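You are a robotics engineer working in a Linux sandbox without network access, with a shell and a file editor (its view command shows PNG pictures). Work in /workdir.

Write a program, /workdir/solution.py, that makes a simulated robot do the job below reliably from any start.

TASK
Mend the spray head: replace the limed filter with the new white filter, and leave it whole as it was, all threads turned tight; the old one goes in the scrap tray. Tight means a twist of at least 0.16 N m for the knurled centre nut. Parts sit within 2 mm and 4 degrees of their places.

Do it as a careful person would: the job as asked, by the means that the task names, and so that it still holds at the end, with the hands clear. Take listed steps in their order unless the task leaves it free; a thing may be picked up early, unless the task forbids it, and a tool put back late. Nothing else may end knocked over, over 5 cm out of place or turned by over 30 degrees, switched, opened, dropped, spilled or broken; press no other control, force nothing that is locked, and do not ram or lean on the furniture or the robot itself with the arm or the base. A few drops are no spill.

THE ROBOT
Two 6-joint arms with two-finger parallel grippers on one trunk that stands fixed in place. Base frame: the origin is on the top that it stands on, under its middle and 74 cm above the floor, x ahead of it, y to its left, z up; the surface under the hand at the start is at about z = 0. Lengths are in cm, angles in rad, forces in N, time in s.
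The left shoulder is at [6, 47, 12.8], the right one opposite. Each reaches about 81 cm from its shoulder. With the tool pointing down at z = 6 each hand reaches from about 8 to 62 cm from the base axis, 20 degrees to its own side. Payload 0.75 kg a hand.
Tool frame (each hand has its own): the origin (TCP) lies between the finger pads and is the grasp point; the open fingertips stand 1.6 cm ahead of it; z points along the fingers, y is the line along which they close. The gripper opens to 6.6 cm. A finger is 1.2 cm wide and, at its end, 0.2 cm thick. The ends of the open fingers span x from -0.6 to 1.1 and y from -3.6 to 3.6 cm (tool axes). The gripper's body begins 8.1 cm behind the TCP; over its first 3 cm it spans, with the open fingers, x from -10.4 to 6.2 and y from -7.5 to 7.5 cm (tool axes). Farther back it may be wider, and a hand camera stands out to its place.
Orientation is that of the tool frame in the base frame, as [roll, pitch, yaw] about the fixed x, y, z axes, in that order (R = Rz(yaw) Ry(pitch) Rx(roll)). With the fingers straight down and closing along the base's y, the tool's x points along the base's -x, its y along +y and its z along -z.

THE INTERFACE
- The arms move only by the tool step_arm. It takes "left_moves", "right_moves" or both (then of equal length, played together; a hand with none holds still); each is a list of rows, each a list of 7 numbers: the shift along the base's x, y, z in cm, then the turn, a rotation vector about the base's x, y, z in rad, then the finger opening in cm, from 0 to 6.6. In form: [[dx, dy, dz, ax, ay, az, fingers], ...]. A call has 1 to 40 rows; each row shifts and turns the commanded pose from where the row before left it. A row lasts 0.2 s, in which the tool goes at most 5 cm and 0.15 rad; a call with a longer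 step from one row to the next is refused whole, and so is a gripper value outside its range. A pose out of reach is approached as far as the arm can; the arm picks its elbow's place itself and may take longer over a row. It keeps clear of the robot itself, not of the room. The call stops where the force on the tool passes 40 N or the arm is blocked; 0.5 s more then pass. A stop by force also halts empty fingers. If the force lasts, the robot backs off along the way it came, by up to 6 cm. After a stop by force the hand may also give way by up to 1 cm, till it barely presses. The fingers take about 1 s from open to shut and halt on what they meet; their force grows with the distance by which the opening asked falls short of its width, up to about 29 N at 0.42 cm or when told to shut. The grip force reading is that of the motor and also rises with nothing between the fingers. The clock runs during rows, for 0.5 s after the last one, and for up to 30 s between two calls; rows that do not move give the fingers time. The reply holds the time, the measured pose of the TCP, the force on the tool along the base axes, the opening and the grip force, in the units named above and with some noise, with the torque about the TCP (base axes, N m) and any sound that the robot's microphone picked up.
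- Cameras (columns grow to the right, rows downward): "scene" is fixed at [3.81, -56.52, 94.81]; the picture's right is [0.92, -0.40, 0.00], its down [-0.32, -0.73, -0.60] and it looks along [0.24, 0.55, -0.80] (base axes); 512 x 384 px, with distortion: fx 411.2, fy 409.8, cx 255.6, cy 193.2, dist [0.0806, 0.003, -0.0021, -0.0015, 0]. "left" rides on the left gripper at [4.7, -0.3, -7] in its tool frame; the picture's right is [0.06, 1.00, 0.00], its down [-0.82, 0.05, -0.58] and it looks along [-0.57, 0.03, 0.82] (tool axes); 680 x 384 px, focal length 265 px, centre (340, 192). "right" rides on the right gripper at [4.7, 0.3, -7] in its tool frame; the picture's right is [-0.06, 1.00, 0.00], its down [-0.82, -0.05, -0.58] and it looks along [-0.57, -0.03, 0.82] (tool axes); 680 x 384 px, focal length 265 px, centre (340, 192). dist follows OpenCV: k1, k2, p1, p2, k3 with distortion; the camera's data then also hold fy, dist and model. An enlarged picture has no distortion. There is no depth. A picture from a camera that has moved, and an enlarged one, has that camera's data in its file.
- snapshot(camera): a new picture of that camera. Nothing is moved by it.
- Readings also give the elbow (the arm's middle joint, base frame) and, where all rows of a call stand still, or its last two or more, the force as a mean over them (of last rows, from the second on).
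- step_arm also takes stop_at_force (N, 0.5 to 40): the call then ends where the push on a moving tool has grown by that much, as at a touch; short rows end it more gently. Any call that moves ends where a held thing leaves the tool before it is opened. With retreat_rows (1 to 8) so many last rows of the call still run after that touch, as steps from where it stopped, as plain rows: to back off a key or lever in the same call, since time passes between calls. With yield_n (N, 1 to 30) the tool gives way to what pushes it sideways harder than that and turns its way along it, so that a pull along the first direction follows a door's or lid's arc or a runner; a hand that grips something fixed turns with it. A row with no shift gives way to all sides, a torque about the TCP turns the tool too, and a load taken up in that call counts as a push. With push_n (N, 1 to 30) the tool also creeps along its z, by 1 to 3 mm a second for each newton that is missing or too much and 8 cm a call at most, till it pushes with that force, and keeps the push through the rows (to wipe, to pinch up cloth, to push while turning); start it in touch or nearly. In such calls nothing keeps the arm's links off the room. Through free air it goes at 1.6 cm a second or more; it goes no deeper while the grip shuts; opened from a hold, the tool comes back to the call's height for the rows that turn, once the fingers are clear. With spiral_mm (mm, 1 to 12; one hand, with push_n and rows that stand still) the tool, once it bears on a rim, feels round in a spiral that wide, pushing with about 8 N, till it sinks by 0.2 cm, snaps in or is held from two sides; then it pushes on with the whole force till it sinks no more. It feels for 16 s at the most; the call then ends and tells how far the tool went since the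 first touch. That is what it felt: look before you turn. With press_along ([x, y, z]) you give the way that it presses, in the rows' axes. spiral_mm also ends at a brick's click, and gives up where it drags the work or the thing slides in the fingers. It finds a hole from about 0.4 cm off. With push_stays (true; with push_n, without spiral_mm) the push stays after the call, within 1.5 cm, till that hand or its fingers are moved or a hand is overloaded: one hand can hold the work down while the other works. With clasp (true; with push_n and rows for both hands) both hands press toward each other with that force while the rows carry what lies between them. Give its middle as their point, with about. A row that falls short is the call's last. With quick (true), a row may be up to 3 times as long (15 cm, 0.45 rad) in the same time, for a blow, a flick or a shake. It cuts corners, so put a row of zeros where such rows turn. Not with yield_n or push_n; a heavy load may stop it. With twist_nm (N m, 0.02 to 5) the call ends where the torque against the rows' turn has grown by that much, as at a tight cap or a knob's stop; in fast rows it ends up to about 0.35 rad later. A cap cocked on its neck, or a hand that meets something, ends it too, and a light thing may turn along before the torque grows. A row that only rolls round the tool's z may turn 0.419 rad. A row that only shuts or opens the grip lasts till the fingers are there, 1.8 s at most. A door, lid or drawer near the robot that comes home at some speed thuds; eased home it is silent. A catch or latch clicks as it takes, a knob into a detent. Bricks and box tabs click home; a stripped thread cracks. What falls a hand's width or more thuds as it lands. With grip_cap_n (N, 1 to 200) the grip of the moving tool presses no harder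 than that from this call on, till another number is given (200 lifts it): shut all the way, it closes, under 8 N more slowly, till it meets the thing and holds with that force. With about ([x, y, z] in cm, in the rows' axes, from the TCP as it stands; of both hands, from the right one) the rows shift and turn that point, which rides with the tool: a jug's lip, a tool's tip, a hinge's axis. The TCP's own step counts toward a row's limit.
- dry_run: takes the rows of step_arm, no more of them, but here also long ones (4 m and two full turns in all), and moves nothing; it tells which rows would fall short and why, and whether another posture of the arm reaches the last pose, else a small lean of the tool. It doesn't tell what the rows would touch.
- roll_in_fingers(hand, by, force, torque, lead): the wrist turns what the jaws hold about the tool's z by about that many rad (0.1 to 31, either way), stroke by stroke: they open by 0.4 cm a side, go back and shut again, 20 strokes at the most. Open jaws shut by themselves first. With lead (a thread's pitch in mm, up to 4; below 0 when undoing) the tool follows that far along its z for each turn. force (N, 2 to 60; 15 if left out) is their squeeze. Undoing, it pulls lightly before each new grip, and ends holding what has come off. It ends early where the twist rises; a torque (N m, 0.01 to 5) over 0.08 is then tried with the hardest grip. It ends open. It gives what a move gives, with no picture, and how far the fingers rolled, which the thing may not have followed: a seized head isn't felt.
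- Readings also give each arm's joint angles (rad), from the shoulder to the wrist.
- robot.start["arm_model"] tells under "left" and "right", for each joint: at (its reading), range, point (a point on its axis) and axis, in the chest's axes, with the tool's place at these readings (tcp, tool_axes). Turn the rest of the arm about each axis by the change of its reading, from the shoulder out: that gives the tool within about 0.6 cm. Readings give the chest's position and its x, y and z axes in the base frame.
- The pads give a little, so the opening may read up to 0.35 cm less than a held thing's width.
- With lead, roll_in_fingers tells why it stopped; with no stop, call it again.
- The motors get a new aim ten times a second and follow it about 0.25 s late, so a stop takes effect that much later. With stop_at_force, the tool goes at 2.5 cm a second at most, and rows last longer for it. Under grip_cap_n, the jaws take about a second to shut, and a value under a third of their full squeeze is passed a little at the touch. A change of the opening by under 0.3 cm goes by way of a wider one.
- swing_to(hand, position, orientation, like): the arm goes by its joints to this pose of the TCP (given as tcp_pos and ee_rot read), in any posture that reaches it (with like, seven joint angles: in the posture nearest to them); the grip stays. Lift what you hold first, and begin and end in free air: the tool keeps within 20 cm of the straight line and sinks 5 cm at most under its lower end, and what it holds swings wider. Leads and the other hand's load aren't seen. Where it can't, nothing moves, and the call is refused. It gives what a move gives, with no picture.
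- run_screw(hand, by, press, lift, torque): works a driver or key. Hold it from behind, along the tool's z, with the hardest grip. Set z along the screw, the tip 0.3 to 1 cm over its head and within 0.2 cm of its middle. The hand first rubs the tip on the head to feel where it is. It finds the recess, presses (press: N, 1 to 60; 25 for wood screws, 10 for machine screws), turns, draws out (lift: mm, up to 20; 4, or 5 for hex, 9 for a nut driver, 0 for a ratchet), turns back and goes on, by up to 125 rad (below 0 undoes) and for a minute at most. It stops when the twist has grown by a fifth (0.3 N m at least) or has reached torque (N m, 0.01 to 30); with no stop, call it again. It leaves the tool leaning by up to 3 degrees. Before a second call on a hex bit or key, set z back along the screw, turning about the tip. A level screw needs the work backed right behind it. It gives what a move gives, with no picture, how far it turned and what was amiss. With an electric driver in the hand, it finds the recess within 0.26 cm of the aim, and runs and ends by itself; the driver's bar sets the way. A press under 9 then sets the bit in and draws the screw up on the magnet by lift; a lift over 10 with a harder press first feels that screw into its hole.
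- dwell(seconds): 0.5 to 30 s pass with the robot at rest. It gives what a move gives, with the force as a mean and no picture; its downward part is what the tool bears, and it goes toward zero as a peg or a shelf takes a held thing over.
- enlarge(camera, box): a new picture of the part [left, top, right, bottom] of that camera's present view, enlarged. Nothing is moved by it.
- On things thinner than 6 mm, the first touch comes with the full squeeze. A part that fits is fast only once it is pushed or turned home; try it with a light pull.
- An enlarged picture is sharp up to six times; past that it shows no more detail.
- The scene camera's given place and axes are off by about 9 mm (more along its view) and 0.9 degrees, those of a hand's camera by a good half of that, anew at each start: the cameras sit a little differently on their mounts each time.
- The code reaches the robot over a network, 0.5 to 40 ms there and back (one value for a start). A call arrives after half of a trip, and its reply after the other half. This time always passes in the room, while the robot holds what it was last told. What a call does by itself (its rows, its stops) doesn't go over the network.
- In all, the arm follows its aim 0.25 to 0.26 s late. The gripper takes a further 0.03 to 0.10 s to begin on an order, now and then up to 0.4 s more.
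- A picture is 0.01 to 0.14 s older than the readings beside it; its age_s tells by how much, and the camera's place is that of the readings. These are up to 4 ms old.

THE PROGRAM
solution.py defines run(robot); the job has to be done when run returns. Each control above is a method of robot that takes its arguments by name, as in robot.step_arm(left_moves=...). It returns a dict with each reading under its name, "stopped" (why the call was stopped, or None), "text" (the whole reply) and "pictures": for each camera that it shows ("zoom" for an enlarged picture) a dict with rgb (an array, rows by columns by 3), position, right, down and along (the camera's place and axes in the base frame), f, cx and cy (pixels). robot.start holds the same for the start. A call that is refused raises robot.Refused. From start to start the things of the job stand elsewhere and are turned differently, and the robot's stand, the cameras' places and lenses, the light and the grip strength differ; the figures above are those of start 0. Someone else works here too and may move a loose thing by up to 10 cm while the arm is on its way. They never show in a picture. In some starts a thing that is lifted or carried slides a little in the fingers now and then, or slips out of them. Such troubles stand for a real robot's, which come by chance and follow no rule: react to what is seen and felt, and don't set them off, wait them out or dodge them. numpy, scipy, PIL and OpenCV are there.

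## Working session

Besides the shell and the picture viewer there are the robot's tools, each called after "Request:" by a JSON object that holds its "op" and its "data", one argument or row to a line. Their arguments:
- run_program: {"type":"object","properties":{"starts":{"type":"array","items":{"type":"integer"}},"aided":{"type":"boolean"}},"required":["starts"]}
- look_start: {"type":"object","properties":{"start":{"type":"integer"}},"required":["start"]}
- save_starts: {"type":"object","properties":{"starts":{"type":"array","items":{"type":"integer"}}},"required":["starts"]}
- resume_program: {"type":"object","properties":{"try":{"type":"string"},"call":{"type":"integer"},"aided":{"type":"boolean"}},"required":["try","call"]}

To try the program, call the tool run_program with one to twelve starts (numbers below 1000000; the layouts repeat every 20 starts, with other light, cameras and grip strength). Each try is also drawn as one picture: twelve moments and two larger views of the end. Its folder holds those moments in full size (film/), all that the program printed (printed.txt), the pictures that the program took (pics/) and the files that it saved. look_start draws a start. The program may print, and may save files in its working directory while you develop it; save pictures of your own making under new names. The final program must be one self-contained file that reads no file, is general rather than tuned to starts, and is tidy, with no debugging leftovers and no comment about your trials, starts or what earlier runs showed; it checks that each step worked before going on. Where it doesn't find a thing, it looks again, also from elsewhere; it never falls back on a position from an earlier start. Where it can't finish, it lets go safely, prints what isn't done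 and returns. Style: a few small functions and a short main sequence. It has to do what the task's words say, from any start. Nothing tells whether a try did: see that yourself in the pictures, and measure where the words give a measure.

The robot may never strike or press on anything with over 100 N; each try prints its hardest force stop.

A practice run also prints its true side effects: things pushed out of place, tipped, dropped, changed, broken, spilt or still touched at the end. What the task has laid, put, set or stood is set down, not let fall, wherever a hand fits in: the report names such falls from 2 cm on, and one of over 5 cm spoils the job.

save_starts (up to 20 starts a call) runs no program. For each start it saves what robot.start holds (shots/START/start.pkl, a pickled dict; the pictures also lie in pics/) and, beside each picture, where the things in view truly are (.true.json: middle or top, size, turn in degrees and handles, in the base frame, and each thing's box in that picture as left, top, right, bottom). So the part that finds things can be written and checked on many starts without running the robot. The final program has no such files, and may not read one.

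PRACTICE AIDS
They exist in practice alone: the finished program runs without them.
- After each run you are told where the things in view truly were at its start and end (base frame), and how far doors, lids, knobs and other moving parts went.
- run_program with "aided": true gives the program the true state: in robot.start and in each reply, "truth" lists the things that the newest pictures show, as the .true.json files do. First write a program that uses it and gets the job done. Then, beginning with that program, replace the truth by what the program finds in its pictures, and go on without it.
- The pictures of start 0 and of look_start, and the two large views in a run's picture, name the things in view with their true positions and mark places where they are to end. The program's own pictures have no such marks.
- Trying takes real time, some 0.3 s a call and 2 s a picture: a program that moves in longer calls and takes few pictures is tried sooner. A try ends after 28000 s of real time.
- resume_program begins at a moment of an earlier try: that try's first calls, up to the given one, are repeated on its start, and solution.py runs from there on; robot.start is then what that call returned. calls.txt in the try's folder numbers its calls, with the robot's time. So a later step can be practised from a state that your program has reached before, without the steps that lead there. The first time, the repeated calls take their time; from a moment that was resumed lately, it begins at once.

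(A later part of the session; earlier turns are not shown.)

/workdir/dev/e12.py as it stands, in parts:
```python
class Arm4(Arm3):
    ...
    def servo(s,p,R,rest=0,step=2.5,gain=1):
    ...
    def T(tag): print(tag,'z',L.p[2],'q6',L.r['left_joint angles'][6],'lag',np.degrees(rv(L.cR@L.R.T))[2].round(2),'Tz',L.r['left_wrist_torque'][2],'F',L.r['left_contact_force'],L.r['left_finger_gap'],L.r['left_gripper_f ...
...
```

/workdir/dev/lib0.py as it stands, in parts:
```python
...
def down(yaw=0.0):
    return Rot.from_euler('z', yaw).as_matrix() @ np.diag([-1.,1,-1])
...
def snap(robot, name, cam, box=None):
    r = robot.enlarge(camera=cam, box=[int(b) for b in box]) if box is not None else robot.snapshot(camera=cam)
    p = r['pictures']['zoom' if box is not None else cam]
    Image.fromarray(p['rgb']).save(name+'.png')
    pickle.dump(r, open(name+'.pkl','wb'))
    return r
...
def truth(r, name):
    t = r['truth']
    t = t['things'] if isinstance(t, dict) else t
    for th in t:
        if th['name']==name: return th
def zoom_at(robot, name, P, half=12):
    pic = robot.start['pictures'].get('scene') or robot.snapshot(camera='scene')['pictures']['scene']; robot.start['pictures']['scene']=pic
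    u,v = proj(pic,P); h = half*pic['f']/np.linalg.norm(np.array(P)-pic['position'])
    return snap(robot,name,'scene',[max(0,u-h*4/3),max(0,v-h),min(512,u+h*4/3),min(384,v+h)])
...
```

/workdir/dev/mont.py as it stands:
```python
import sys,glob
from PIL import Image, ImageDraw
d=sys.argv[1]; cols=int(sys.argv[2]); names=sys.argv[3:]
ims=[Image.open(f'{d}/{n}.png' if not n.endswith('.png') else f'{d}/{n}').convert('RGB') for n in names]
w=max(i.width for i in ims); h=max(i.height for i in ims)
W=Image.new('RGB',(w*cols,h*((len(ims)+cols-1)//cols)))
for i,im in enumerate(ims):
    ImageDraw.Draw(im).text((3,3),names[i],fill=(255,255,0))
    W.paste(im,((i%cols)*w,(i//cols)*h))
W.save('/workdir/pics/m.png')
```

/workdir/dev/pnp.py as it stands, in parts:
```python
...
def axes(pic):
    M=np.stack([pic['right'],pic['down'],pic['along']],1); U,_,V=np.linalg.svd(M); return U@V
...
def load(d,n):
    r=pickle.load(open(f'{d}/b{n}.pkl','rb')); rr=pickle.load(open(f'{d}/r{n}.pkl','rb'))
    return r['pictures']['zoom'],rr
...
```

View /workdir/pics/m.png

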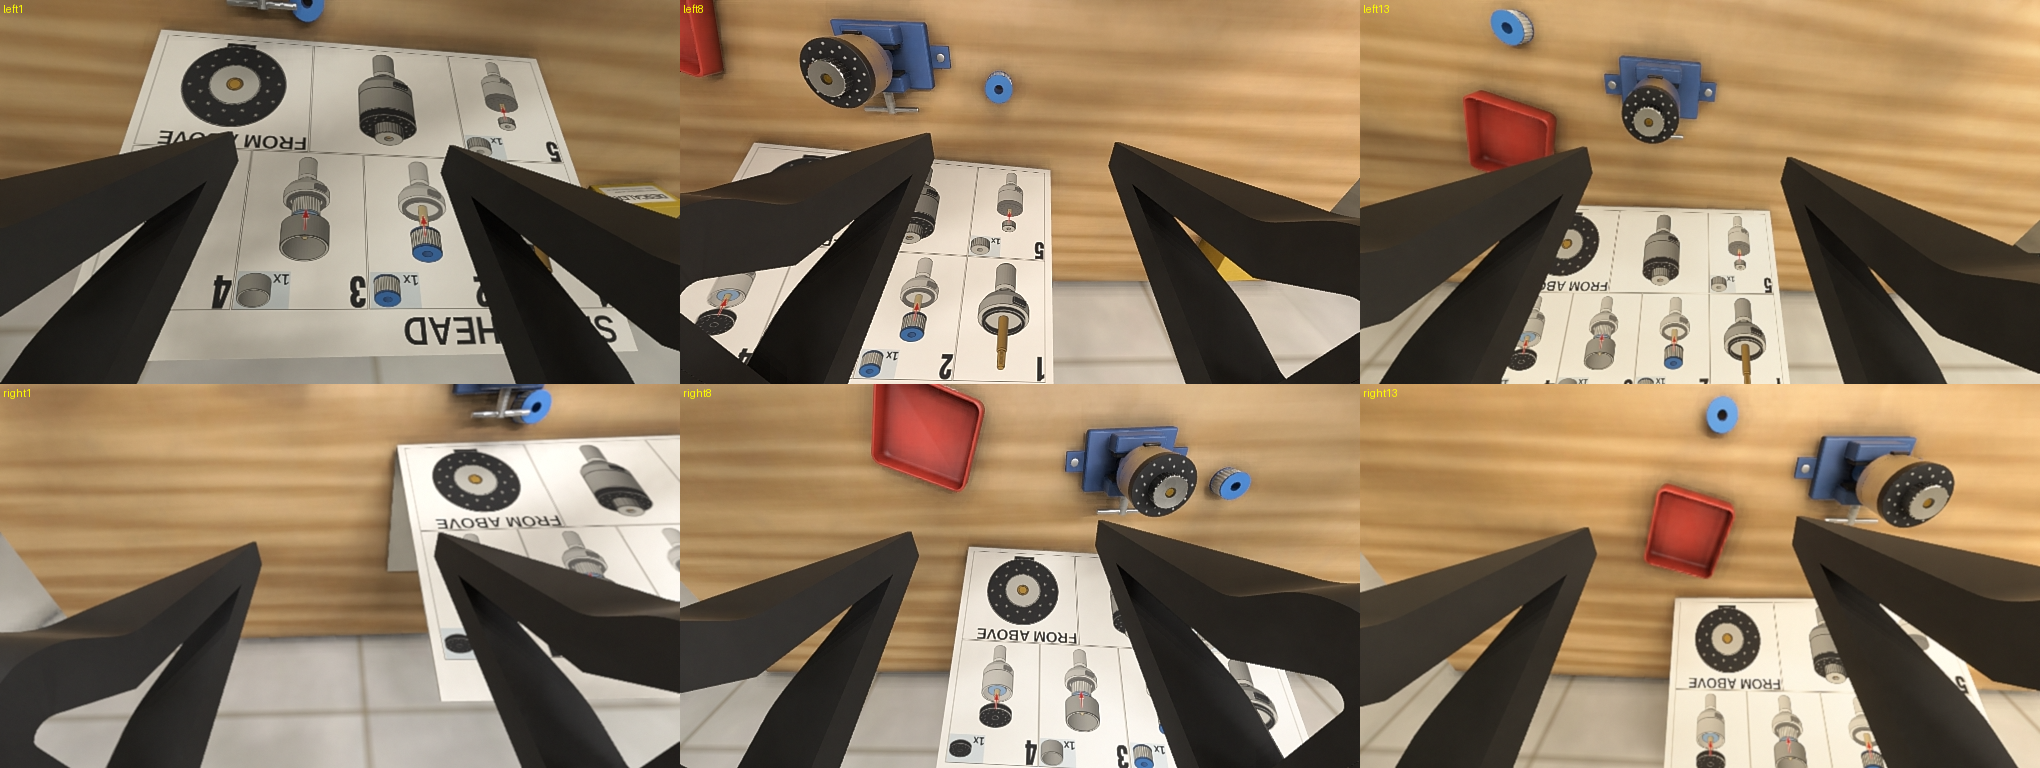

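```bash
cd /workdir; sed -n '1,/^def run/p' dev/e12.py | head -n -1 | grep -v "print('   err" > dev/lib1.py; cat > dev/e13.py <<'EOF'
def run(robot):
    L = Arm4(robot,'left'); Rr=Arm4(robot,'right')
    h=np.array(truth(robot.start,'spray rose')['centre'])*[1,1,0]
    f=np.array(truth(robot.start,'white filter')['centre'])*[1,1,0]
    Rr.servo(np.array([22,-47,32.]),down(0))
    def sv(n,cam,box=None):
        r=snap(robot,n,cam,box); r['read']=L.r; pickle.dump(r,open(n+'.pkl','wb'))
    for i,x in enumerate((9,21,33)):
        L.servo(np.array([x,16,30.]),down(0),rest=1); sv(f'sur{i}','left')
    sv('scene','scene')
    for i,(d,y) in enumerate((([0,0,26],0),([0,0,19],0),([0,0,19],-1.2),([0,0,19],1.2),([-1,8,19],-.4),([-1,-8,19],.4))):
        L.servo(h+d,down(y),rest=1); sv(f'h{i}','left',[170,0,510,192])
    L.servo(f+[0,0,19],down(0),rest=1); sv('f0','left'); sv('f1','left',[170,0,510,192])
    P=np.array([13,20,22.]); L.servo(P,down(0)); P[2]=6
    for i,y in enumerate((0,-.8,-1.6,-2.4,.8,1.6)):
        L.servo(P,down(y),rest=1); L.servo(P,down(y),rest=1); r=zoom_at(robot,f'g{i}',P+[0,0,8],15); r['read']=L.r; pickle.dump(r,open(f'g{i}.pkl','wb'))
    zoom_at(robot,'v',h+[0,0,6],9)
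EOF
cat dev/lib0.py dev/lib1.py dev/e13.py > solution.py
```

```text
(no output)
```

Request:
{"op": "run_program", "data": {
  "starts": [1,12],
  "aided": true
}}

```text
start 1: the program ran to its end; ended at 56 s after 43 calls; force stops 0; side effects: none; picture: runs/017_start1/film.png
truly, at the start (base frame, cm): white filter middle [26.0, 3.1, 1.3], turned -175.0 degrees; chrome shell middle [20.8, -1.0, 9.3], turned -90.0 degrees; spray rose middle [20.8, -1.0, 11.1], turned -90.0 degrees; knurled centre nut middle [20.8, -1.0, 12.5], turned -90.0 degrees; scrap tray top [15.4, -26.9, 0.4], turned -101.0 degrees; leaflet middle [39.3, 8.7, 13.3], turned -91.0 degrees; scrap tray middle [15.4, -26.9, 1.5], turned -101.0 degrees
truly, at the end (base frame, cm): white filter middle [26.0, 3.1, 1.3], turned -175.0 degrees; chrome shell middle [20.8, -1.0, 9.3], turned -90.0 degrees; spray rose middle [20.8, -1.0, 11.1], turned -90.0 degrees; knurled centre nut middle [20.8, -1.0, 12.5], turned -90.0 degrees; scrap tray top [15.4, -26.9, 0.4], turned -101.0 degrees; leaflet middle [39.3, 8.7, 13.3], turned -91.0 degrees; scrap tray middle [15.4, -26.9, 1.5], turned -101.0 degrees

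start 12: the program crashed; ended at 0 s after 1 calls; force stops 0; side effects: none; picture: runs/017_start12/film.png
truly, at the start (base frame, cm): white filter middle [24.2, -5.1, 1.3], turned -24.0 degrees; chrome shell middle [20.8, 9.0, 9.3], turned -90.0 degrees; spray rose middle [20.8, 9.0, 11.1], turned -90.0 degrees; knurled centre nut middle [20.8, 9.0, 12.5], turned -90.0 degrees; scrap tray top [12.9, -13.7, 0.4], turned -111.0 degrees; leaflet middle [48.5, 12.0, 13.3], turned -80.0 degrees; scrap tray middle [12.9, -13.7, 1.5], turned -111.0 degrees
truly, at the end (base frame, cm): white filter middle [24.2, -5.1, 1.3], turned -24.0 degrees; chrome shell middle [20.8, 9.0, 9.3], turned -90.0 degrees; spray rose middle [20.8, 9.0, 11.1], turned -90.0 degrees; knurled centre nut middle [20.8, 9.0, 12.5], turned -90.0 degrees; scrap tray top [12.9, -13.7, 0.4], turned -111.0 degrees; leaflet middle [48.5, 12.0, 13.3], turned -80.0 degrees; scrap tray middle [12.9, -13.7, 1.5], turned -111.0 degrees
Traceback (most recent call last):
  File "solution.py", line 151, in run
    Rr.servo(np.array([22,-47,32.]),down(0))
    ~~~~~~~~^^^^^^^^^^^^^^^^^^^^^^^^^^^^^^^^
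  File "solution.py", line 144, in servo
    s.rel(P-s.cp,rv(Q@s.cR.T),rest=rest,step=step)
    ~~~~~^^^^^^^^^^^^^^^^^^^^^^^^^^^^^^^^^^^^^^^^^
  File "solution.py", line 25, in rel
    s.rows(rows[:40], **kw); rows = rows[40:]
    ~~~~~~^^^^^^^^^^^^^^^^^
  File "solution.py", line 111, in rows
    super().rows(rows,**kw)
    ~~~~~~~~~~~~^^^^^^^^^^^
  File "solution.py", line 17, in rows
    s.r = s.robot.step_arm(**{s.hand+'_moves': [[float(x) for x in r] for r in rows]}, **kw)
          ~~~~~~~~~~~~~~~~^^^^^^^^^^^^^^^^^^^^^^^^^^^^^^^^^^^^^^^^^^^^^^^^^^^^^^^^^^^^^^^^^^
Refused: 6.61 is not a number from 0 to 6.6
```

```bash
cd /workdir; cat runs/017_start1/printed.txt | head; python3 dev/mont.py runs/017_start1 3 sur0 sur1 sur2 h0 h2 h3 h4 h5 f1; cp pics/m.png pics/m1.png; python3 dev/mont.py runs/017_start1 4 g0 g1 g2 g3 g4 g5 v scene
```

```text
(no output)
```

View /workdir/pics/m1.png

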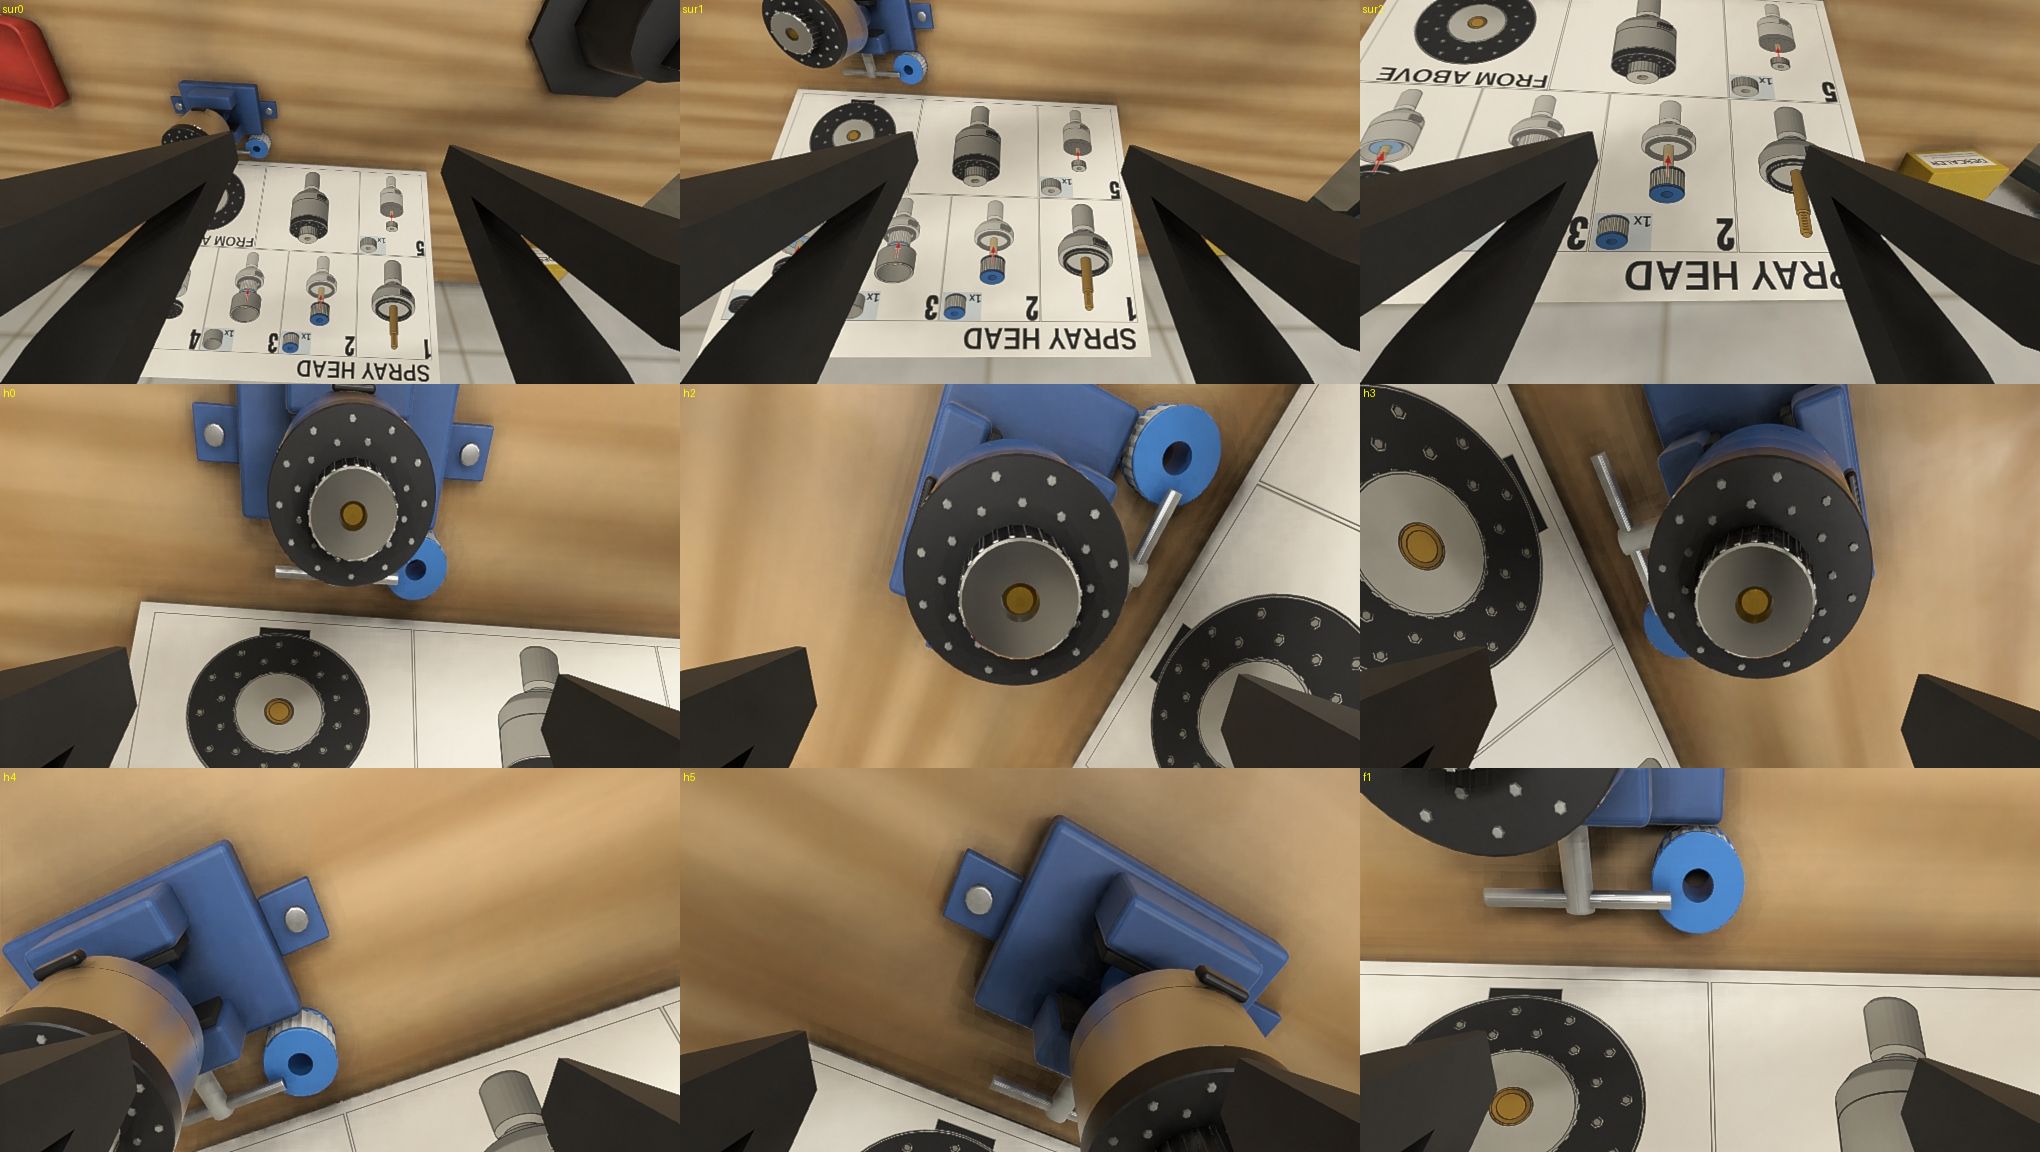

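View /workdir/pics/m.png

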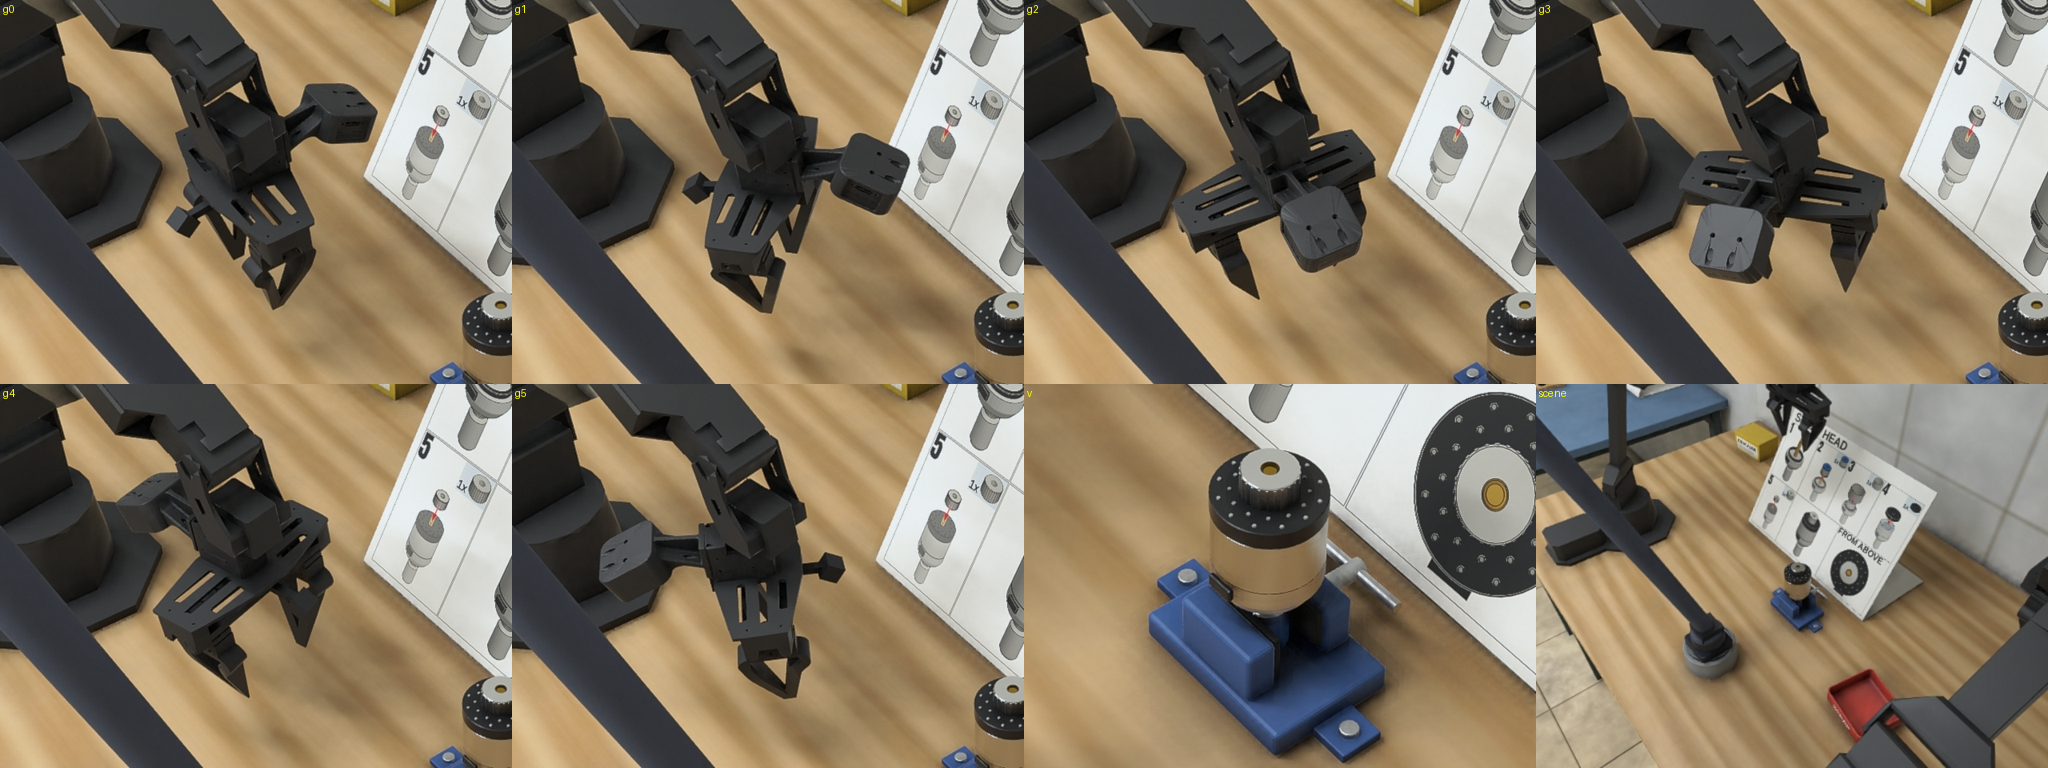

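```bash
cd /workdir; cat > /tmp/a.py <<'EOF'
import pickle,numpy as np,cv2
from scipy.spatial.transform import Rotation as Rot
np.set_printoptions(precision=3,suppress=True,linewidth=170)
out={'left':[],'right':[]}
for s in range(20):
    st=pickle.load(open(f'shots/{s}/start.pkl','rb'))
    for h in out:
        p=st['pictures'][h]; m=st['arm_model'][h]
        R=np.array(m['tool_axes']).T; C=np.stack([p['right'],p['down'],p['along']],1)
        pos=R.T@(p['position']-np.array(m['tcp'])-st['chest position']); ax=R.T@C
        if s<3: print(s,h,pos,ax.T.ravel(),p['f'],p['cx'],p['cy'], 'q',m['at'][6], R.T@(p['position']-st[h+'_tcp_pos']))
        g=cv2.GaussianBlur(p['rgb'].astype(np.float32).max(2),(0,0),.7)
        d=(g<85).astype(np.uint8); d=cv2.morphologyEx(d,cv2.MORPH_OPEN,np.ones((3,3)))
        n,lab=cv2.connectedComponents(d)
        res=[]
        for sg,seed in ((-1,(215,120)),(1,(235,540))):
            yy,xx=np.nonzero((lab==lab[seed])&(np.arange(384)[:,None]<200))
            if lab[seed]==0: res+= [np.nan]*6; continue
            for w in ((-sg,-1.),(-sg,.05)):
                k=np.argmax(xx*w[0]+yy*w[1]); uv=np.array([xx[k],yy[k]])+.5
                ray=ax@np.r_[(uv-[p['cx'],p['cy']])/p['f'],1]; res+=list(pos+ray*(1.6-pos[2])/ray[2])
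        out[h].append(res)
for h in out:
    a=np.array(out[h]); print(h,np.nanmedian(a,0)); print(np.nanpercentile(a,84,0)-np.nanpercentile(a,16,0))
EOF
python3 /tmp/a.py
```

```text
0 left [ 4.689 -0.281 -6.952] [ 0.06   0.998  0.    -0.817  0.049 -0.575 -0.574  0.034  0.818] 265.4 340.0 192.0 q 0.17157 [ 4.689 -0.291 -6.952]
0 right [ 4.778  0.223 -6.998] [-0.06   0.998  0.001 -0.817 -0.049 -0.575 -0.574 -0.035  0.818] 265.4 340.0 192.0 q -0.00157 [ 4.758  0.223 -7.008]
1 left [ 4.764 -0.305 -6.954] [ 0.06   0.998  0.001 -0.817  0.049 -0.575 -0.574  0.034  0.818] 265.4 340.0 192.0 q 1.07041 [ 4.744 -0.285 -6.934]
1 right [ 4.826  0.352 -7.011] [-0.06   0.998  0.001 -0.817 -0.048 -0.575 -0.574 -0.035  0.818] 265.4 340.0 192.0 q 0.86167 [ 4.806  0.352 -7.012]
2 left [ 4.736 -0.277 -6.939] [ 0.06   0.998 -0.001 -0.816  0.048 -0.576 -0.575  0.035  0.818] 265.4 340.0 192.0 q 1.04755 [ 4.736 -0.287 -6.939]
2 right [ 4.752  0.391 -6.988] [-0.06   0.998 -0.001 -0.816 -0.049 -0.576 -0.574 -0.034  0.818] 265.4 340.0 192.0 q 0.85992 [ 4.752  0.381 -6.998]
left [ 0.844 -3.337  1.6   -0.268 -3.307  1.6    0.744  3.273  1.6   -0.336  3.355  1.6  ]
[0.684 0.962 0.    0.69  0.907 0.    0.618 0.75  0.    0.641 0.75  0.   ]
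right [ 0.96  -3.434  1.6   -0.223 -3.456  1.6    0.924  3.417  1.6   -0.305  3.321  1.6  ]
[0.61  0.915 0.    0.666 0.891 0.    0.919 0.879 0.    0.738 0.952 0.   ]
```

```bash
mkdir -p /workdir/src; cd /workdir; cat > src/a_base.py <<'EOF'
"""Mend the spray head: take it apart, swap the filter, and screw it together again.

Lengths are in cm, angles in rad. Poses are in the base frame with the table top at z = 0.
"""
from dataclasses import dataclass, field

import cv2
import numpy as np
from scipy.optimize import least_squares
from scipy.spatial.transform import Rotation

UP = np.array([0.0, 0.0, 1.0])


class Stuck(Exception):
    """A step that cannot be finished."""


def turn(vector):
    return Rotation.from_rotvec(vector).as_matrix()


def turn_between(start, end):
    return Rotation.from_matrix(end @ start.T).as_rotvec()


def down(yaw):
    """Tool axes with the fingers straight down."""
    return turn(UP * yaw) @ np.diag([-1.0, 1.0, -1.0])


def yaw_of(axes):
    return np.arctan2(-axes[1, 0], -axes[0, 0])


def at(place, z):
    return np.array([place[0], place[1], z], float)


def apart(a, b):
    """Distance on the table's plane."""
    return np.linalg.norm(np.asarray(a)[..., :2] - np.asarray(b)[..., :2], axis=-1)


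def grid(centre, reach, step):
    """Points on a lattice round centre; reach is the half extent along each axis."""
    lines = [c + step * np.arange(-int(r / step), int(r / step) + 1) for c, r in zip(centre, reach)]
    return np.stack(np.meshgrid(*lines, indexing='ij'), -1).reshape(-1, len(centre))

EOF
cat > src/b_vision.py <<'EOF'

# ---------------------------------------------------------------- pictures

class View:
    """A picture and the pose of its camera."""

    def __init__(self, picture, position=None, axes=None):
        given = np.stack([picture['right'], picture['down'], picture['along']], 1)
        self.position = np.array(picture['position']) if position is None else position
        self.axes = given if axes is None else axes
        self.f, self.middle = picture['f'], np.array([picture['cx'], picture['cy']]) - 0.5
        self.barrel = picture['dist'][0] if 'dist' in picture else 0.0
        red, green, blue = cv2.split(np.log(cv2.GaussianBlur(picture['rgb'].astype(np.float32), (0, 0), 0.9) + 12))
        self.tone = cv2.merge([(red + green + blue) / 3, blue - red, 2 * (green - red)])

    def pixels(self, points):
        local = (points - self.position) @ self.axes
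        flat = local[..., :2] / np.maximum(local[..., 2:], 0.1)
        if self.barrel:
            flat = flat * (1 + self.barrel * np.minimum((flat ** 2).sum(-1, keepdims=True), 1))
        return flat * self.f + self.middle

    def sample(self, pixels):
        """Brightness, blueness and greenness at pixels of shape (rows, columns, 2); NaN off the picture."""
        return cv2.remap(self.tone, pixels.astype(np.float32), None, cv2.INTER_LINEAR, borderValue=(np.nan,) * 3)

    def colours(self, points):
        return self.sample(self.pixels(points))


def circle(radius, centre=(0, 0, 0), count=48):
    """An outline: rows of a point and the direction of the edge there."""
    angle = np.linspace(0, 2 * np.pi, count, endpoint=False)
    spoke = np.c_[np.cos(angle), np.sin(angle), 0 * angle]
    return np.hstack([radius * spoke + centre, np.cross(UP, spoke)])


def line(start, end, count=12):
    way = np.subtract(end, start)
    share = np.linspace(0.15, 0.85, count)[:, None]
    return np.hstack([start + share * way, np.tile(way / np.linalg.norm(way), (count, 1))])


def placed(outline, centre, axes=np.eye(3)):
    return np.hstack([outline[:, :3] @ axes.T + centre, outline[:, 3:] @ axes.T])


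def outline_score(view, outline, centres, width):
    """For each of many places, the share of the outline that lies on edges in the picture."""
    across = width * np.cross(outline[:, 3:], UP)
    scores = []
    for chunk in np.array_split(centres, 1 + len(centres) // 4000):
        points = chunk[:, None] + outline[:, :3]
        step = np.linalg.norm(view.colours(points + across) - view.colours(points - across), axis=-1)
        scores.append(np.clip((np.nan_to_num(step) - 0.06) / 0.16, 0, 1).mean(1))
    return np.concatenate(scores)


class Edges:
    """The picture's strongest edge beside each point of an outline."""

    def __init__(self, view, outline, reach):
        points = outline[:, :3]
        pixels = view.pixels(points)
        along = view.pixels(points + 0.01 * outline[:, 3:]) - pixels
        self.across = along[:, ::-1] * [1, -1] / np.linalg.norm(along, axis=1, keepdims=True)
        self.scale = view.f / ((points - view.position) @ view.axes[:, 2])
        offsets = np.linspace(-1, 1, 31) * np.maximum(reach * self.scale, 3)[:, None]
        profile = view.sample(pixels[:, None] + offsets[..., None] * self.across[:, None])
        step = np.nan_to_num(np.linalg.norm(profile[:, 2:] - profile[:, :-2], axis=-1))
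        best = (step * np.exp(-np.linspace(-1, 1, 29) ** 2)).argmax(1)
        peak = np.maximum(step - 0.5 * step[np.arange(len(step)), best, None], 0)
        peak *= np.abs(offsets[:, 1:-1] - offsets[np.arange(len(step)), best + 1, None]) < 2.5
        shift = (peak * offsets[:, 1:-1]).sum(1) / (peak.sum(1) + 1e-9)
        self.found = pixels + shift[:, None] * self.across
        self.weight = np.clip(step.max(1) / (offsets[:, 2] - offsets[:, 0]) / 0.04 - 0.3, 0, 1)

    def misses(self, pixels):
        """How far, in cm, these pixels lie off the edges."""
        return ((pixels - self.found) * self.across).sum(1) / self.scale


def fit_outline(view, outline, centre, axes=np.eye(3), slack=(1, 1, 1, 0.1, 0.1, 1e-4), reach=0.2):
    """Shift and turn an outline onto the picture's edges; slack is how free each of the six ways is.

    Returns its centre, its axes and the share of it that lies on edges.
    """
    def pose(change):
        return placed(outline, centre + change[:3], turn(change[3:]) @ axes)

    def misses(change):
        return np.r_[edges.weight * edges.misses(view.pixels(pose(change)[:, :3])) / 0.02, change / slack]

    change = np.zeros(6)
    for share in (1, 0.6, 0.4):
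        edges = Edges(view, pose(change), reach * share)
        change = least_squares(misses, change, loss='cauchy', x_scale=slack, max_nfev=20).x
    near = np.abs(edges.misses(view.pixels(pose(change)[:, :3]))) < np.maximum(0.035, 0.7 / edges.scale)
    return centre + change[:3], turn(change[3:]) @ axes, np.mean(near * edges.weight)

EOF
cat > dev/vt.py <<'EOF'
import pickle,sys,glob,time
from PIL import Image
exec(open('/workdir/src/a_base.py').read()); exec(open('/workdir/src/b_vision.py').read())
np.set_printoptions(precision=3,suppress=True,linewidth=170)
def ld(f):
    r=pickle.load(open(f,'rb')); return list(r['pictures'].values())[0], r
def draw(pic,view,outs,name=None,scale=1):
    im=cv2.resize(pic['rgb'],None,fx=scale,fy=scale,interpolation=cv2.INTER_CUBIC).copy()
    for i,o in enumerate(outs):
        for u,v in (view.pixels(o[:,:3])+.5)*scale-.5:
            if abs(u)<5000 and abs(v)<5000: cv2.circle(im,(int(u*16),int(v*16)),16,[(255,0,0),(0,255,0),(255,0,255),(0,255,255)][i%4],-1,cv2.LINE_AA,4)
    if name: Image.fromarray(im).save(name)
    return im
def sheet(ims,cols,name='/workdir/pics/m.png'):
    h=max(i.shape[0] for i in ims); w=max(i.shape[1] for i in ims); W=np.zeros((h*((len(ims)+cols-1)//cols),w*cols,3),np.uint8)
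    for k,i in enumerate(ims): W[k//cols*h:k//cols*h+i.shape[0],k%cols*w:k%cols*w+i.shape[1]]=i
    Image.fromarray(W).save(name)
EOF
cat > /tmp/a.py <<'EOF'
exec(open('/workdir/dev/vt.py').read())
# head pose per view, rigid outline
ims=[]
for f,h in [(f'runs/017_start1/h{i}.pkl',[20.8,-1,0]) for i in range(4)]+[(f'runs/005_start16/b{i}.pkl',[30.8,14,0]) for i in (0,2,4,8)]+[(f'runs/005_start0/b{i}.pkl',[30.8,19,0]) for i in (0,1,7,13)]:
    pic,r=ld(f); v=View(pic); h=np.array(h,float); t=time.time()
    top=np.vstack([circle(2.75,(0,0,0),24),circle(1.3,(0,0,1.4),16)])
    G=grid(h+[0,0,11.8],(4,4,0),.15); s=outline_score(v,top,G,.15); c=G[s.argmax()]
    G=grid(c,(1.2,1.2,1.5),.12); s2=outline_score(v,top,G,.08); c=G[s2.argmax()]
    rose=circle(2.75,count=72); c1,a1,q1=fit_outline(v,rose,c)
    nut=circle(1.3,count=48); c2,a2,q2=fit_outline(v,nut,c1+[0,0,1.4],a1,(1,1,1,1e-4,1e-4,1e-4))
    outs=[placed(rose,c1,a1),placed(nut,c2,a2)]; txt=''
    for sg in (-1,1):
        G=grid(c1+[0,sg*6.19,-11],(1.5,1.5,0),.08); o=circle(.6,count=16); s3=outline_score(v,o,G,.12); c3=G[s3.argmax()]
        c3,a3,q3=fit_outline(v,o,c3,slack=(1,1,1e-3,1e-4,1e-4,1e-4)); outs.append(placed(o,c3)); txt+=f' screw {s3.max():.2f} {q3:.2f} {c3-c1}'
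    print(f[5:],'%.2f %.2f'%(s.max(),s2.max()),c1-h,np.degrees(a1[:2,2]),'q %.2f'%q1,'nut',(c2-c1)@a1,'%.2f'%q2,txt,'%.1fs'%(time.time()-t))
    ims.append(draw(pic,v,outs))
sheet(ims,3)
EOF
python3 /tmp/a.py
```

```text
017_start1/h0.pkl 0.69 0.88 [-1.617  0.141 13.118] [3.793 1.099] q 0.99 nut [-0.262 -0.052  2.607] 0.94  screw 1.00 0.38 [ -0.921  -6.661 -11.   ] screw 1.00 0.44 [ -0.9     5.872 -11.   ] 0.5s
017_start1/h1.pkl 0.69 0.88 [-1.309  0.293 13.122] [5.024 1.606] q 0.99 nut [-0.296 -0.061  2.046] 0.96  screw 1.00 0.50 [ -0.857  -6.622 -11.   ] screw 1.00 0.48 [ -1.233   5.879 -11.   ] 0.5s
017_start1/h2.pkl 0.69 0.95 [-0.962  0.797 13.134] [4.044 1.693] q 0.97 nut [-0.123  0.201  2.153] 1.00  screw 0.59 0.23 [ -1.317  -7.156 -11.   ] screw 0.31 0.12 [  1.266   5.315 -11.   ] 0.4s
017_start1/h3.pkl 0.75 0.88 [-1.194 -0.325 13.057] [5.516 2.372] q 0.99 nut [-0.107 -0.294  2.132] 0.98  screw 0.01 0.01 [  0.945  -4.782 -11.   ] screw 0.75 0.40 [  0.634   4.653 -11.   ] 0.3s
005_start16/b0.pkl 1.00 0.99 [ 0.391  0.484 11.424] [-5.248 -0.957] q 0.90 nut [-0.027  0.008  2.293] 0.90  screw 1.00 0.31 [ -0.466  -6.285 -11.   ] screw 1.00 0.44 [  0.727   6.218 -11.   ] 0.6s
005_start16/b2.pkl 0.99 0.95 [ 0.513  0.519 11.362] [-0.764 -0.505] q 0.92 nut [-0.349 -0.021  3.234] 1.00  screw 1.00 0.44 [ -0.582  -6.099 -11.   ] screw 1.00 0.44 [  0.548   6.197 -11.   ] 0.4s
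005_start16/b4.pkl 1.00 0.98 [ 0.089  0.715 11.471] [ 0.587 -0.037] q 1.00 nut [-0.256 -0.339  2.354] 0.96  screw 0.78 0.27 [  0.075  -5.489 -11.   ] screw 0.59 0.26 [  0.193   4.655 -11.   ] 0.3s
005_start16/b8.pkl 1.00 0.99 [ 0.421 -0.379 11.422] [ 0.159 -0.182] q 1.00 nut [-0.06   0.424  2.457] 0.98  screw 1.00 0.62 [  0.528  -4.964 -11.   ] screw 0.31 0.19 [  1.226   5.51  -11.   ] 0.3s
005_start0/b0.pkl 1.00 0.94 [-0.347 -0.207 11.398] [1.18 0.71] q 1.00 nut [-0.358  0.004  2.338] 0.92  screw 1.00 0.38 [ -0.168  -6.425 -11.   ] screw 1.00 0.38 [ -0.178   6.084 -11.   ] 0.6s
005_start0/b1.pkl 1.00 0.95 [-0.466 -0.266 11.357] [0.989 0.573] q 1.00 nut [-0.321 -0.007  2.634] 0.96  screw 1.00 0.44 [ -0.158  -6.491 -11.   ] screw 1.00 0.50 [ -0.341   5.992 -11.   ] 0.4s
005_start0/b7.pkl 1.00 0.98 [-0.393 -0.096 11.423] [1.345 0.676] q 0.99 nut [-0.239  0.191  2.235] 1.00  screw 0.90 0.31 [ -0.732  -6.741 -11.   ] screw 0.70 0.37 [  0.298   5.317 -11.   ] 0.4s
005_start0/b13.pkl 1.00 0.95 [-0.386 -0.192 11.452] [0.886 0.817] q 1.00 nut [-0.242 -0.014  2.31 ] 0.98  screw 1.00 0.44 [ -0.167  -6.347 -11.   ] screw 1.00 0.50 [ -0.179   6.134 -11.   ] 0.5s
```

View /workdir/pics/m.png

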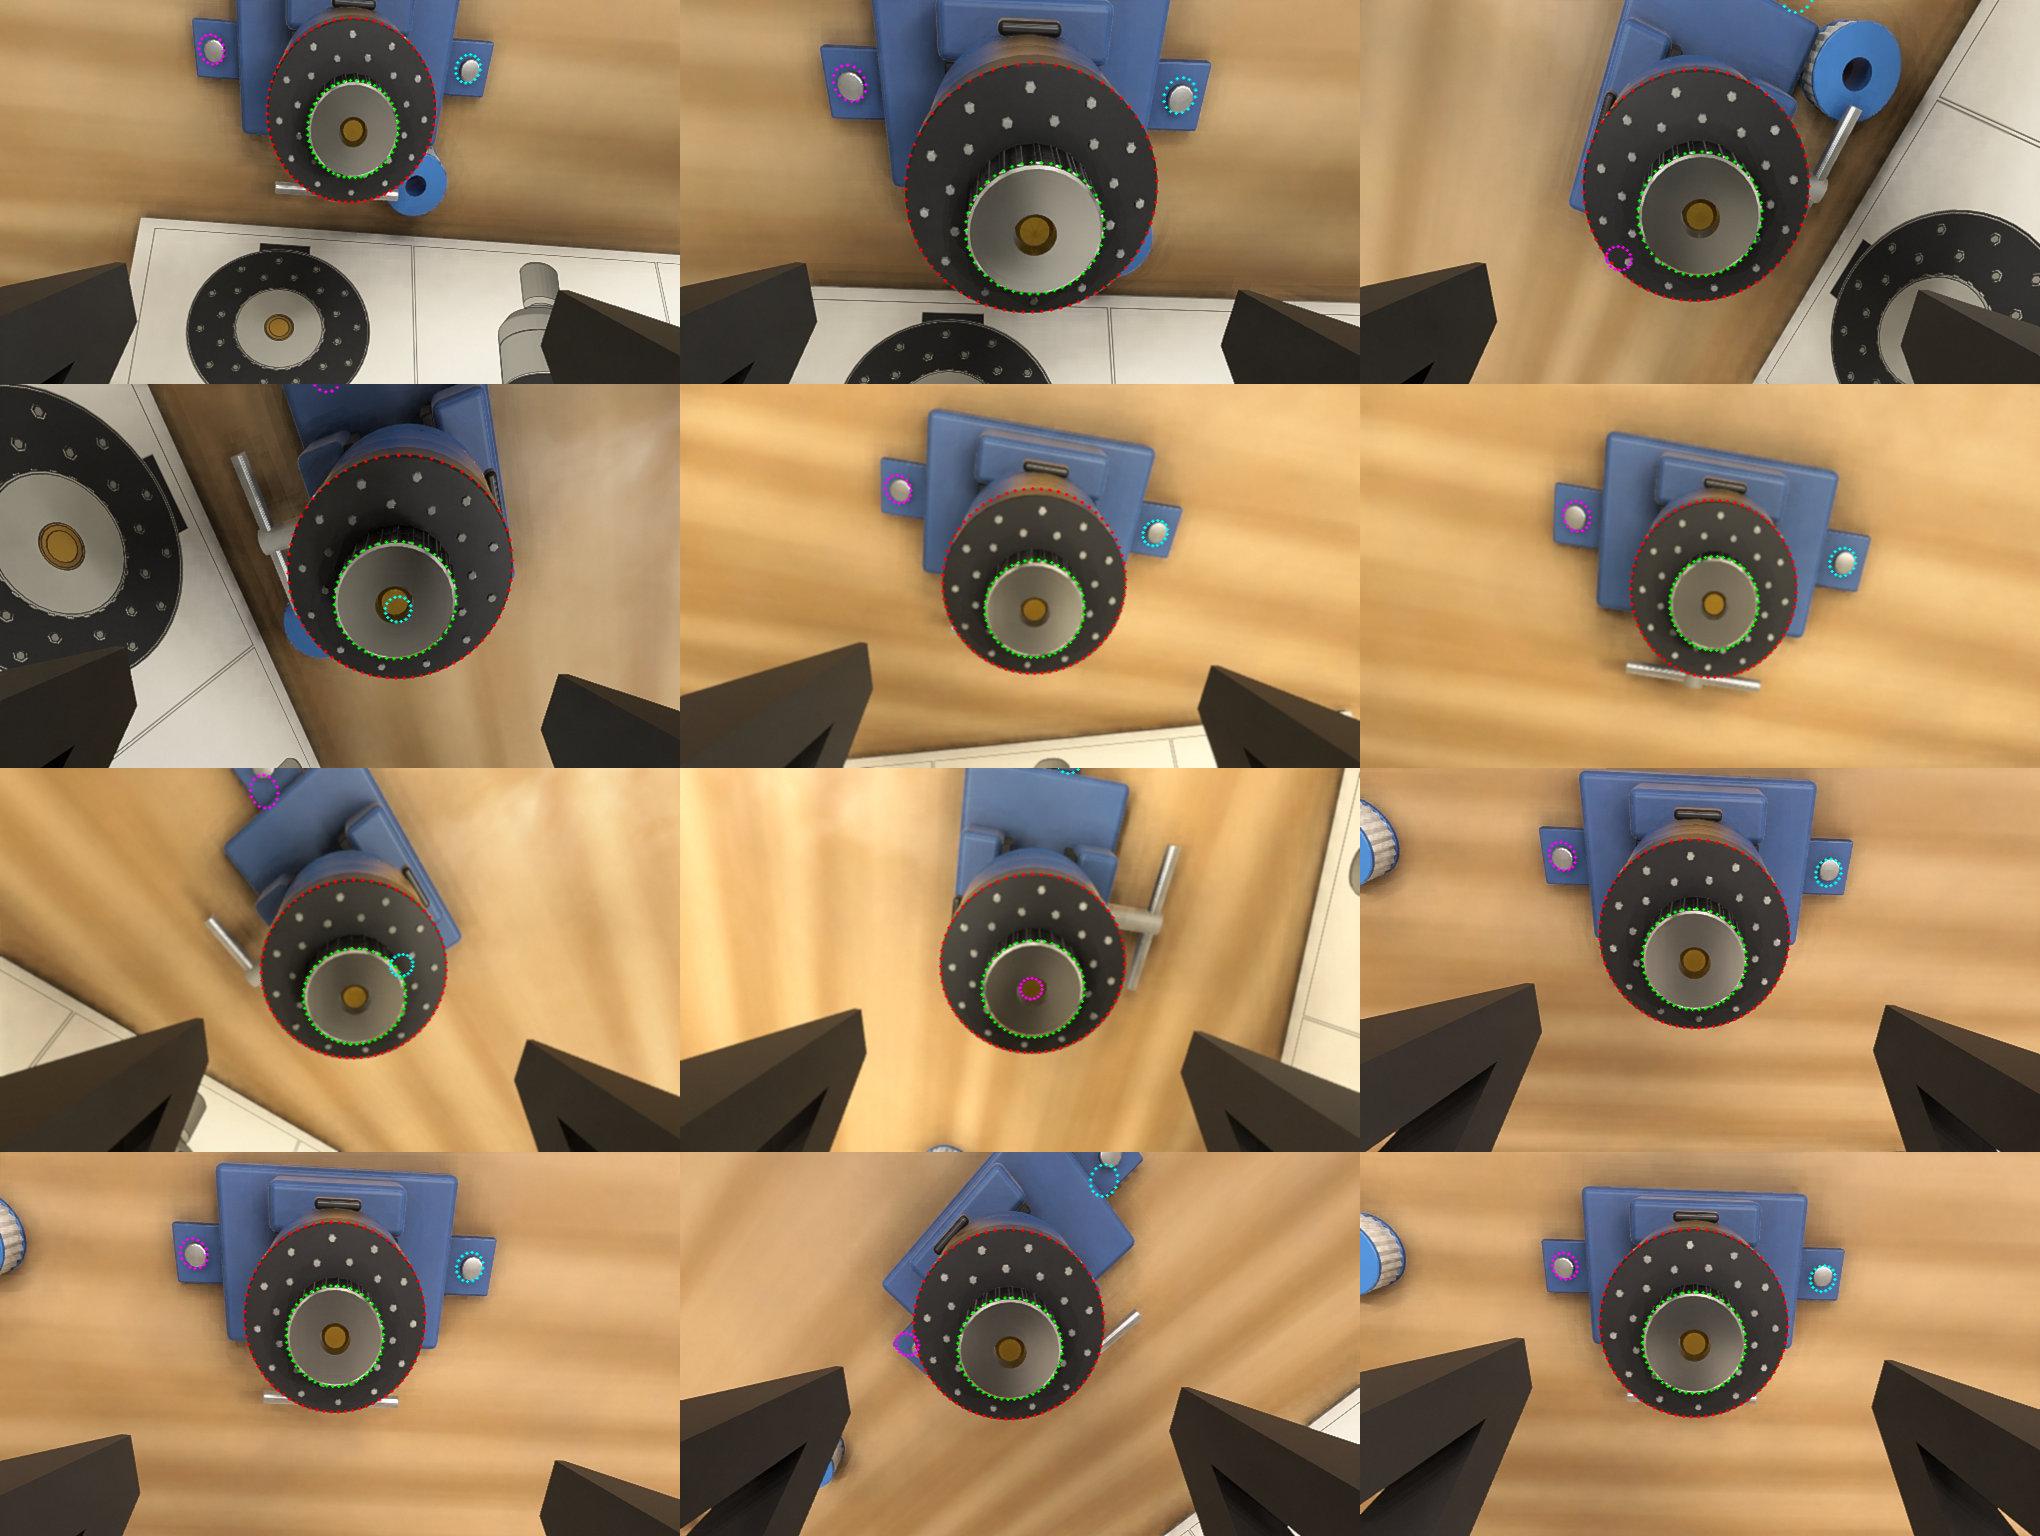

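```bash
cd /workdir; cat > /tmp/a.py <<'EOF'
exec(open('/workdir/dev/vt.py').read())
import json
W=[];B=[];V=[];T=[];Lf=[]
for s in range(20):
    st=pickle.load(open(f'shots/{s}/start.pkl','rb'))
    for k,p in st['pictures'].items():
        v=View(p); t=v.tone.reshape(-1,3); m=(t[:,1]<-.35)&(t[:,1]>-1.1)&(t[:,0]>4.4)&(t[:,2]>-.9); W.append(np.median(t[m],0))
        m=(np.abs(t[:,1])<.33)&(t[:,0]>5.0)
        if m.sum()>3000 and k!='scene': Lf.append(np.median(t[m],0))
        m=t[:,2]<-1.3
        if m.sum()>200: T.append(np.median(t[m],0))
        if k!='scene':
            m=(t[:,1]>.5)&(t[:,0]<4.8)&(t[:,2]<1.)
            if m.sum()>600: V.append(np.median(t[m],0))
            m=(t[:,1]>.7)&(t[:,2]>1.15)
            if m.sum()>150: B.append(np.median(t[m],0))
for n,a in (('wood',W),('white',Lf),('tray',T),('vice',V),('cap',B)):
    a=np.array(a); print(n,len(a),np.percentile(a,[0,10,50,90,100],axis=0).T.round(2).tolist())
EOF
python3 /tmp/a.py
```

```text
wood 60 [[4.74, 4.81, 4.98, 5.08, 5.14], [-0.72, -0.69, -0.61, -0.51, -0.43], [-0.59, -0.54, -0.45, -0.36, -0.25]]
white 40 [[5.09, 5.17, 5.25, 5.37, 5.45], [-0.26, -0.23, -0.17, -0.08, 0.0], [-0.25, -0.19, -0.12, -0.04, 0.02]]
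tray 39 [[4.06, 4.28, 4.42, 4.57, 4.78], [-1.29, -1.23, -1.09, -0.96, -0.88], [-2.05, -1.93, -1.76, -1.63, -1.55]]
vice 12 [[4.37, 4.44, 4.55, 4.63, 4.63], [0.52, 0.53, 0.57, 0.69, 0.79], [0.42, 0.44, 0.46, 0.75, 0.86]]Traceback (most recent call last):
  File "/tmp/a.py", line 18, in <module>
    a=np.array(a); print(n,len(a),np.percentile(a,[0,10,50,90,100],axis=0).T.round(2).tolist())
                                  ~~~~~~~~~~~~~^^^^^^^^^^^^^^^^^^^^^^^^^^^
    return _quantile_unchecked(
        a, q, axis, out, overwrite_input, method, keepdims, weights)
    return _ureduce(a,
                    func=_quantile_ureduce_func,
    ...<5 lines>...
                    overwrite_input=overwrite_input,
                    method=method)
    r = func(a, **kwargs)
    result = _quantile(arr,
                       quantiles=q,
    ...<2 lines>...
                       out=out,
                       weights=wgt)
    slices_having_nans = np.isnan(arr[-1, ...])
                                  ~~~^^^^^^^^^
IndexError: index -1 is out of bounds for axis 0 with size 0
```

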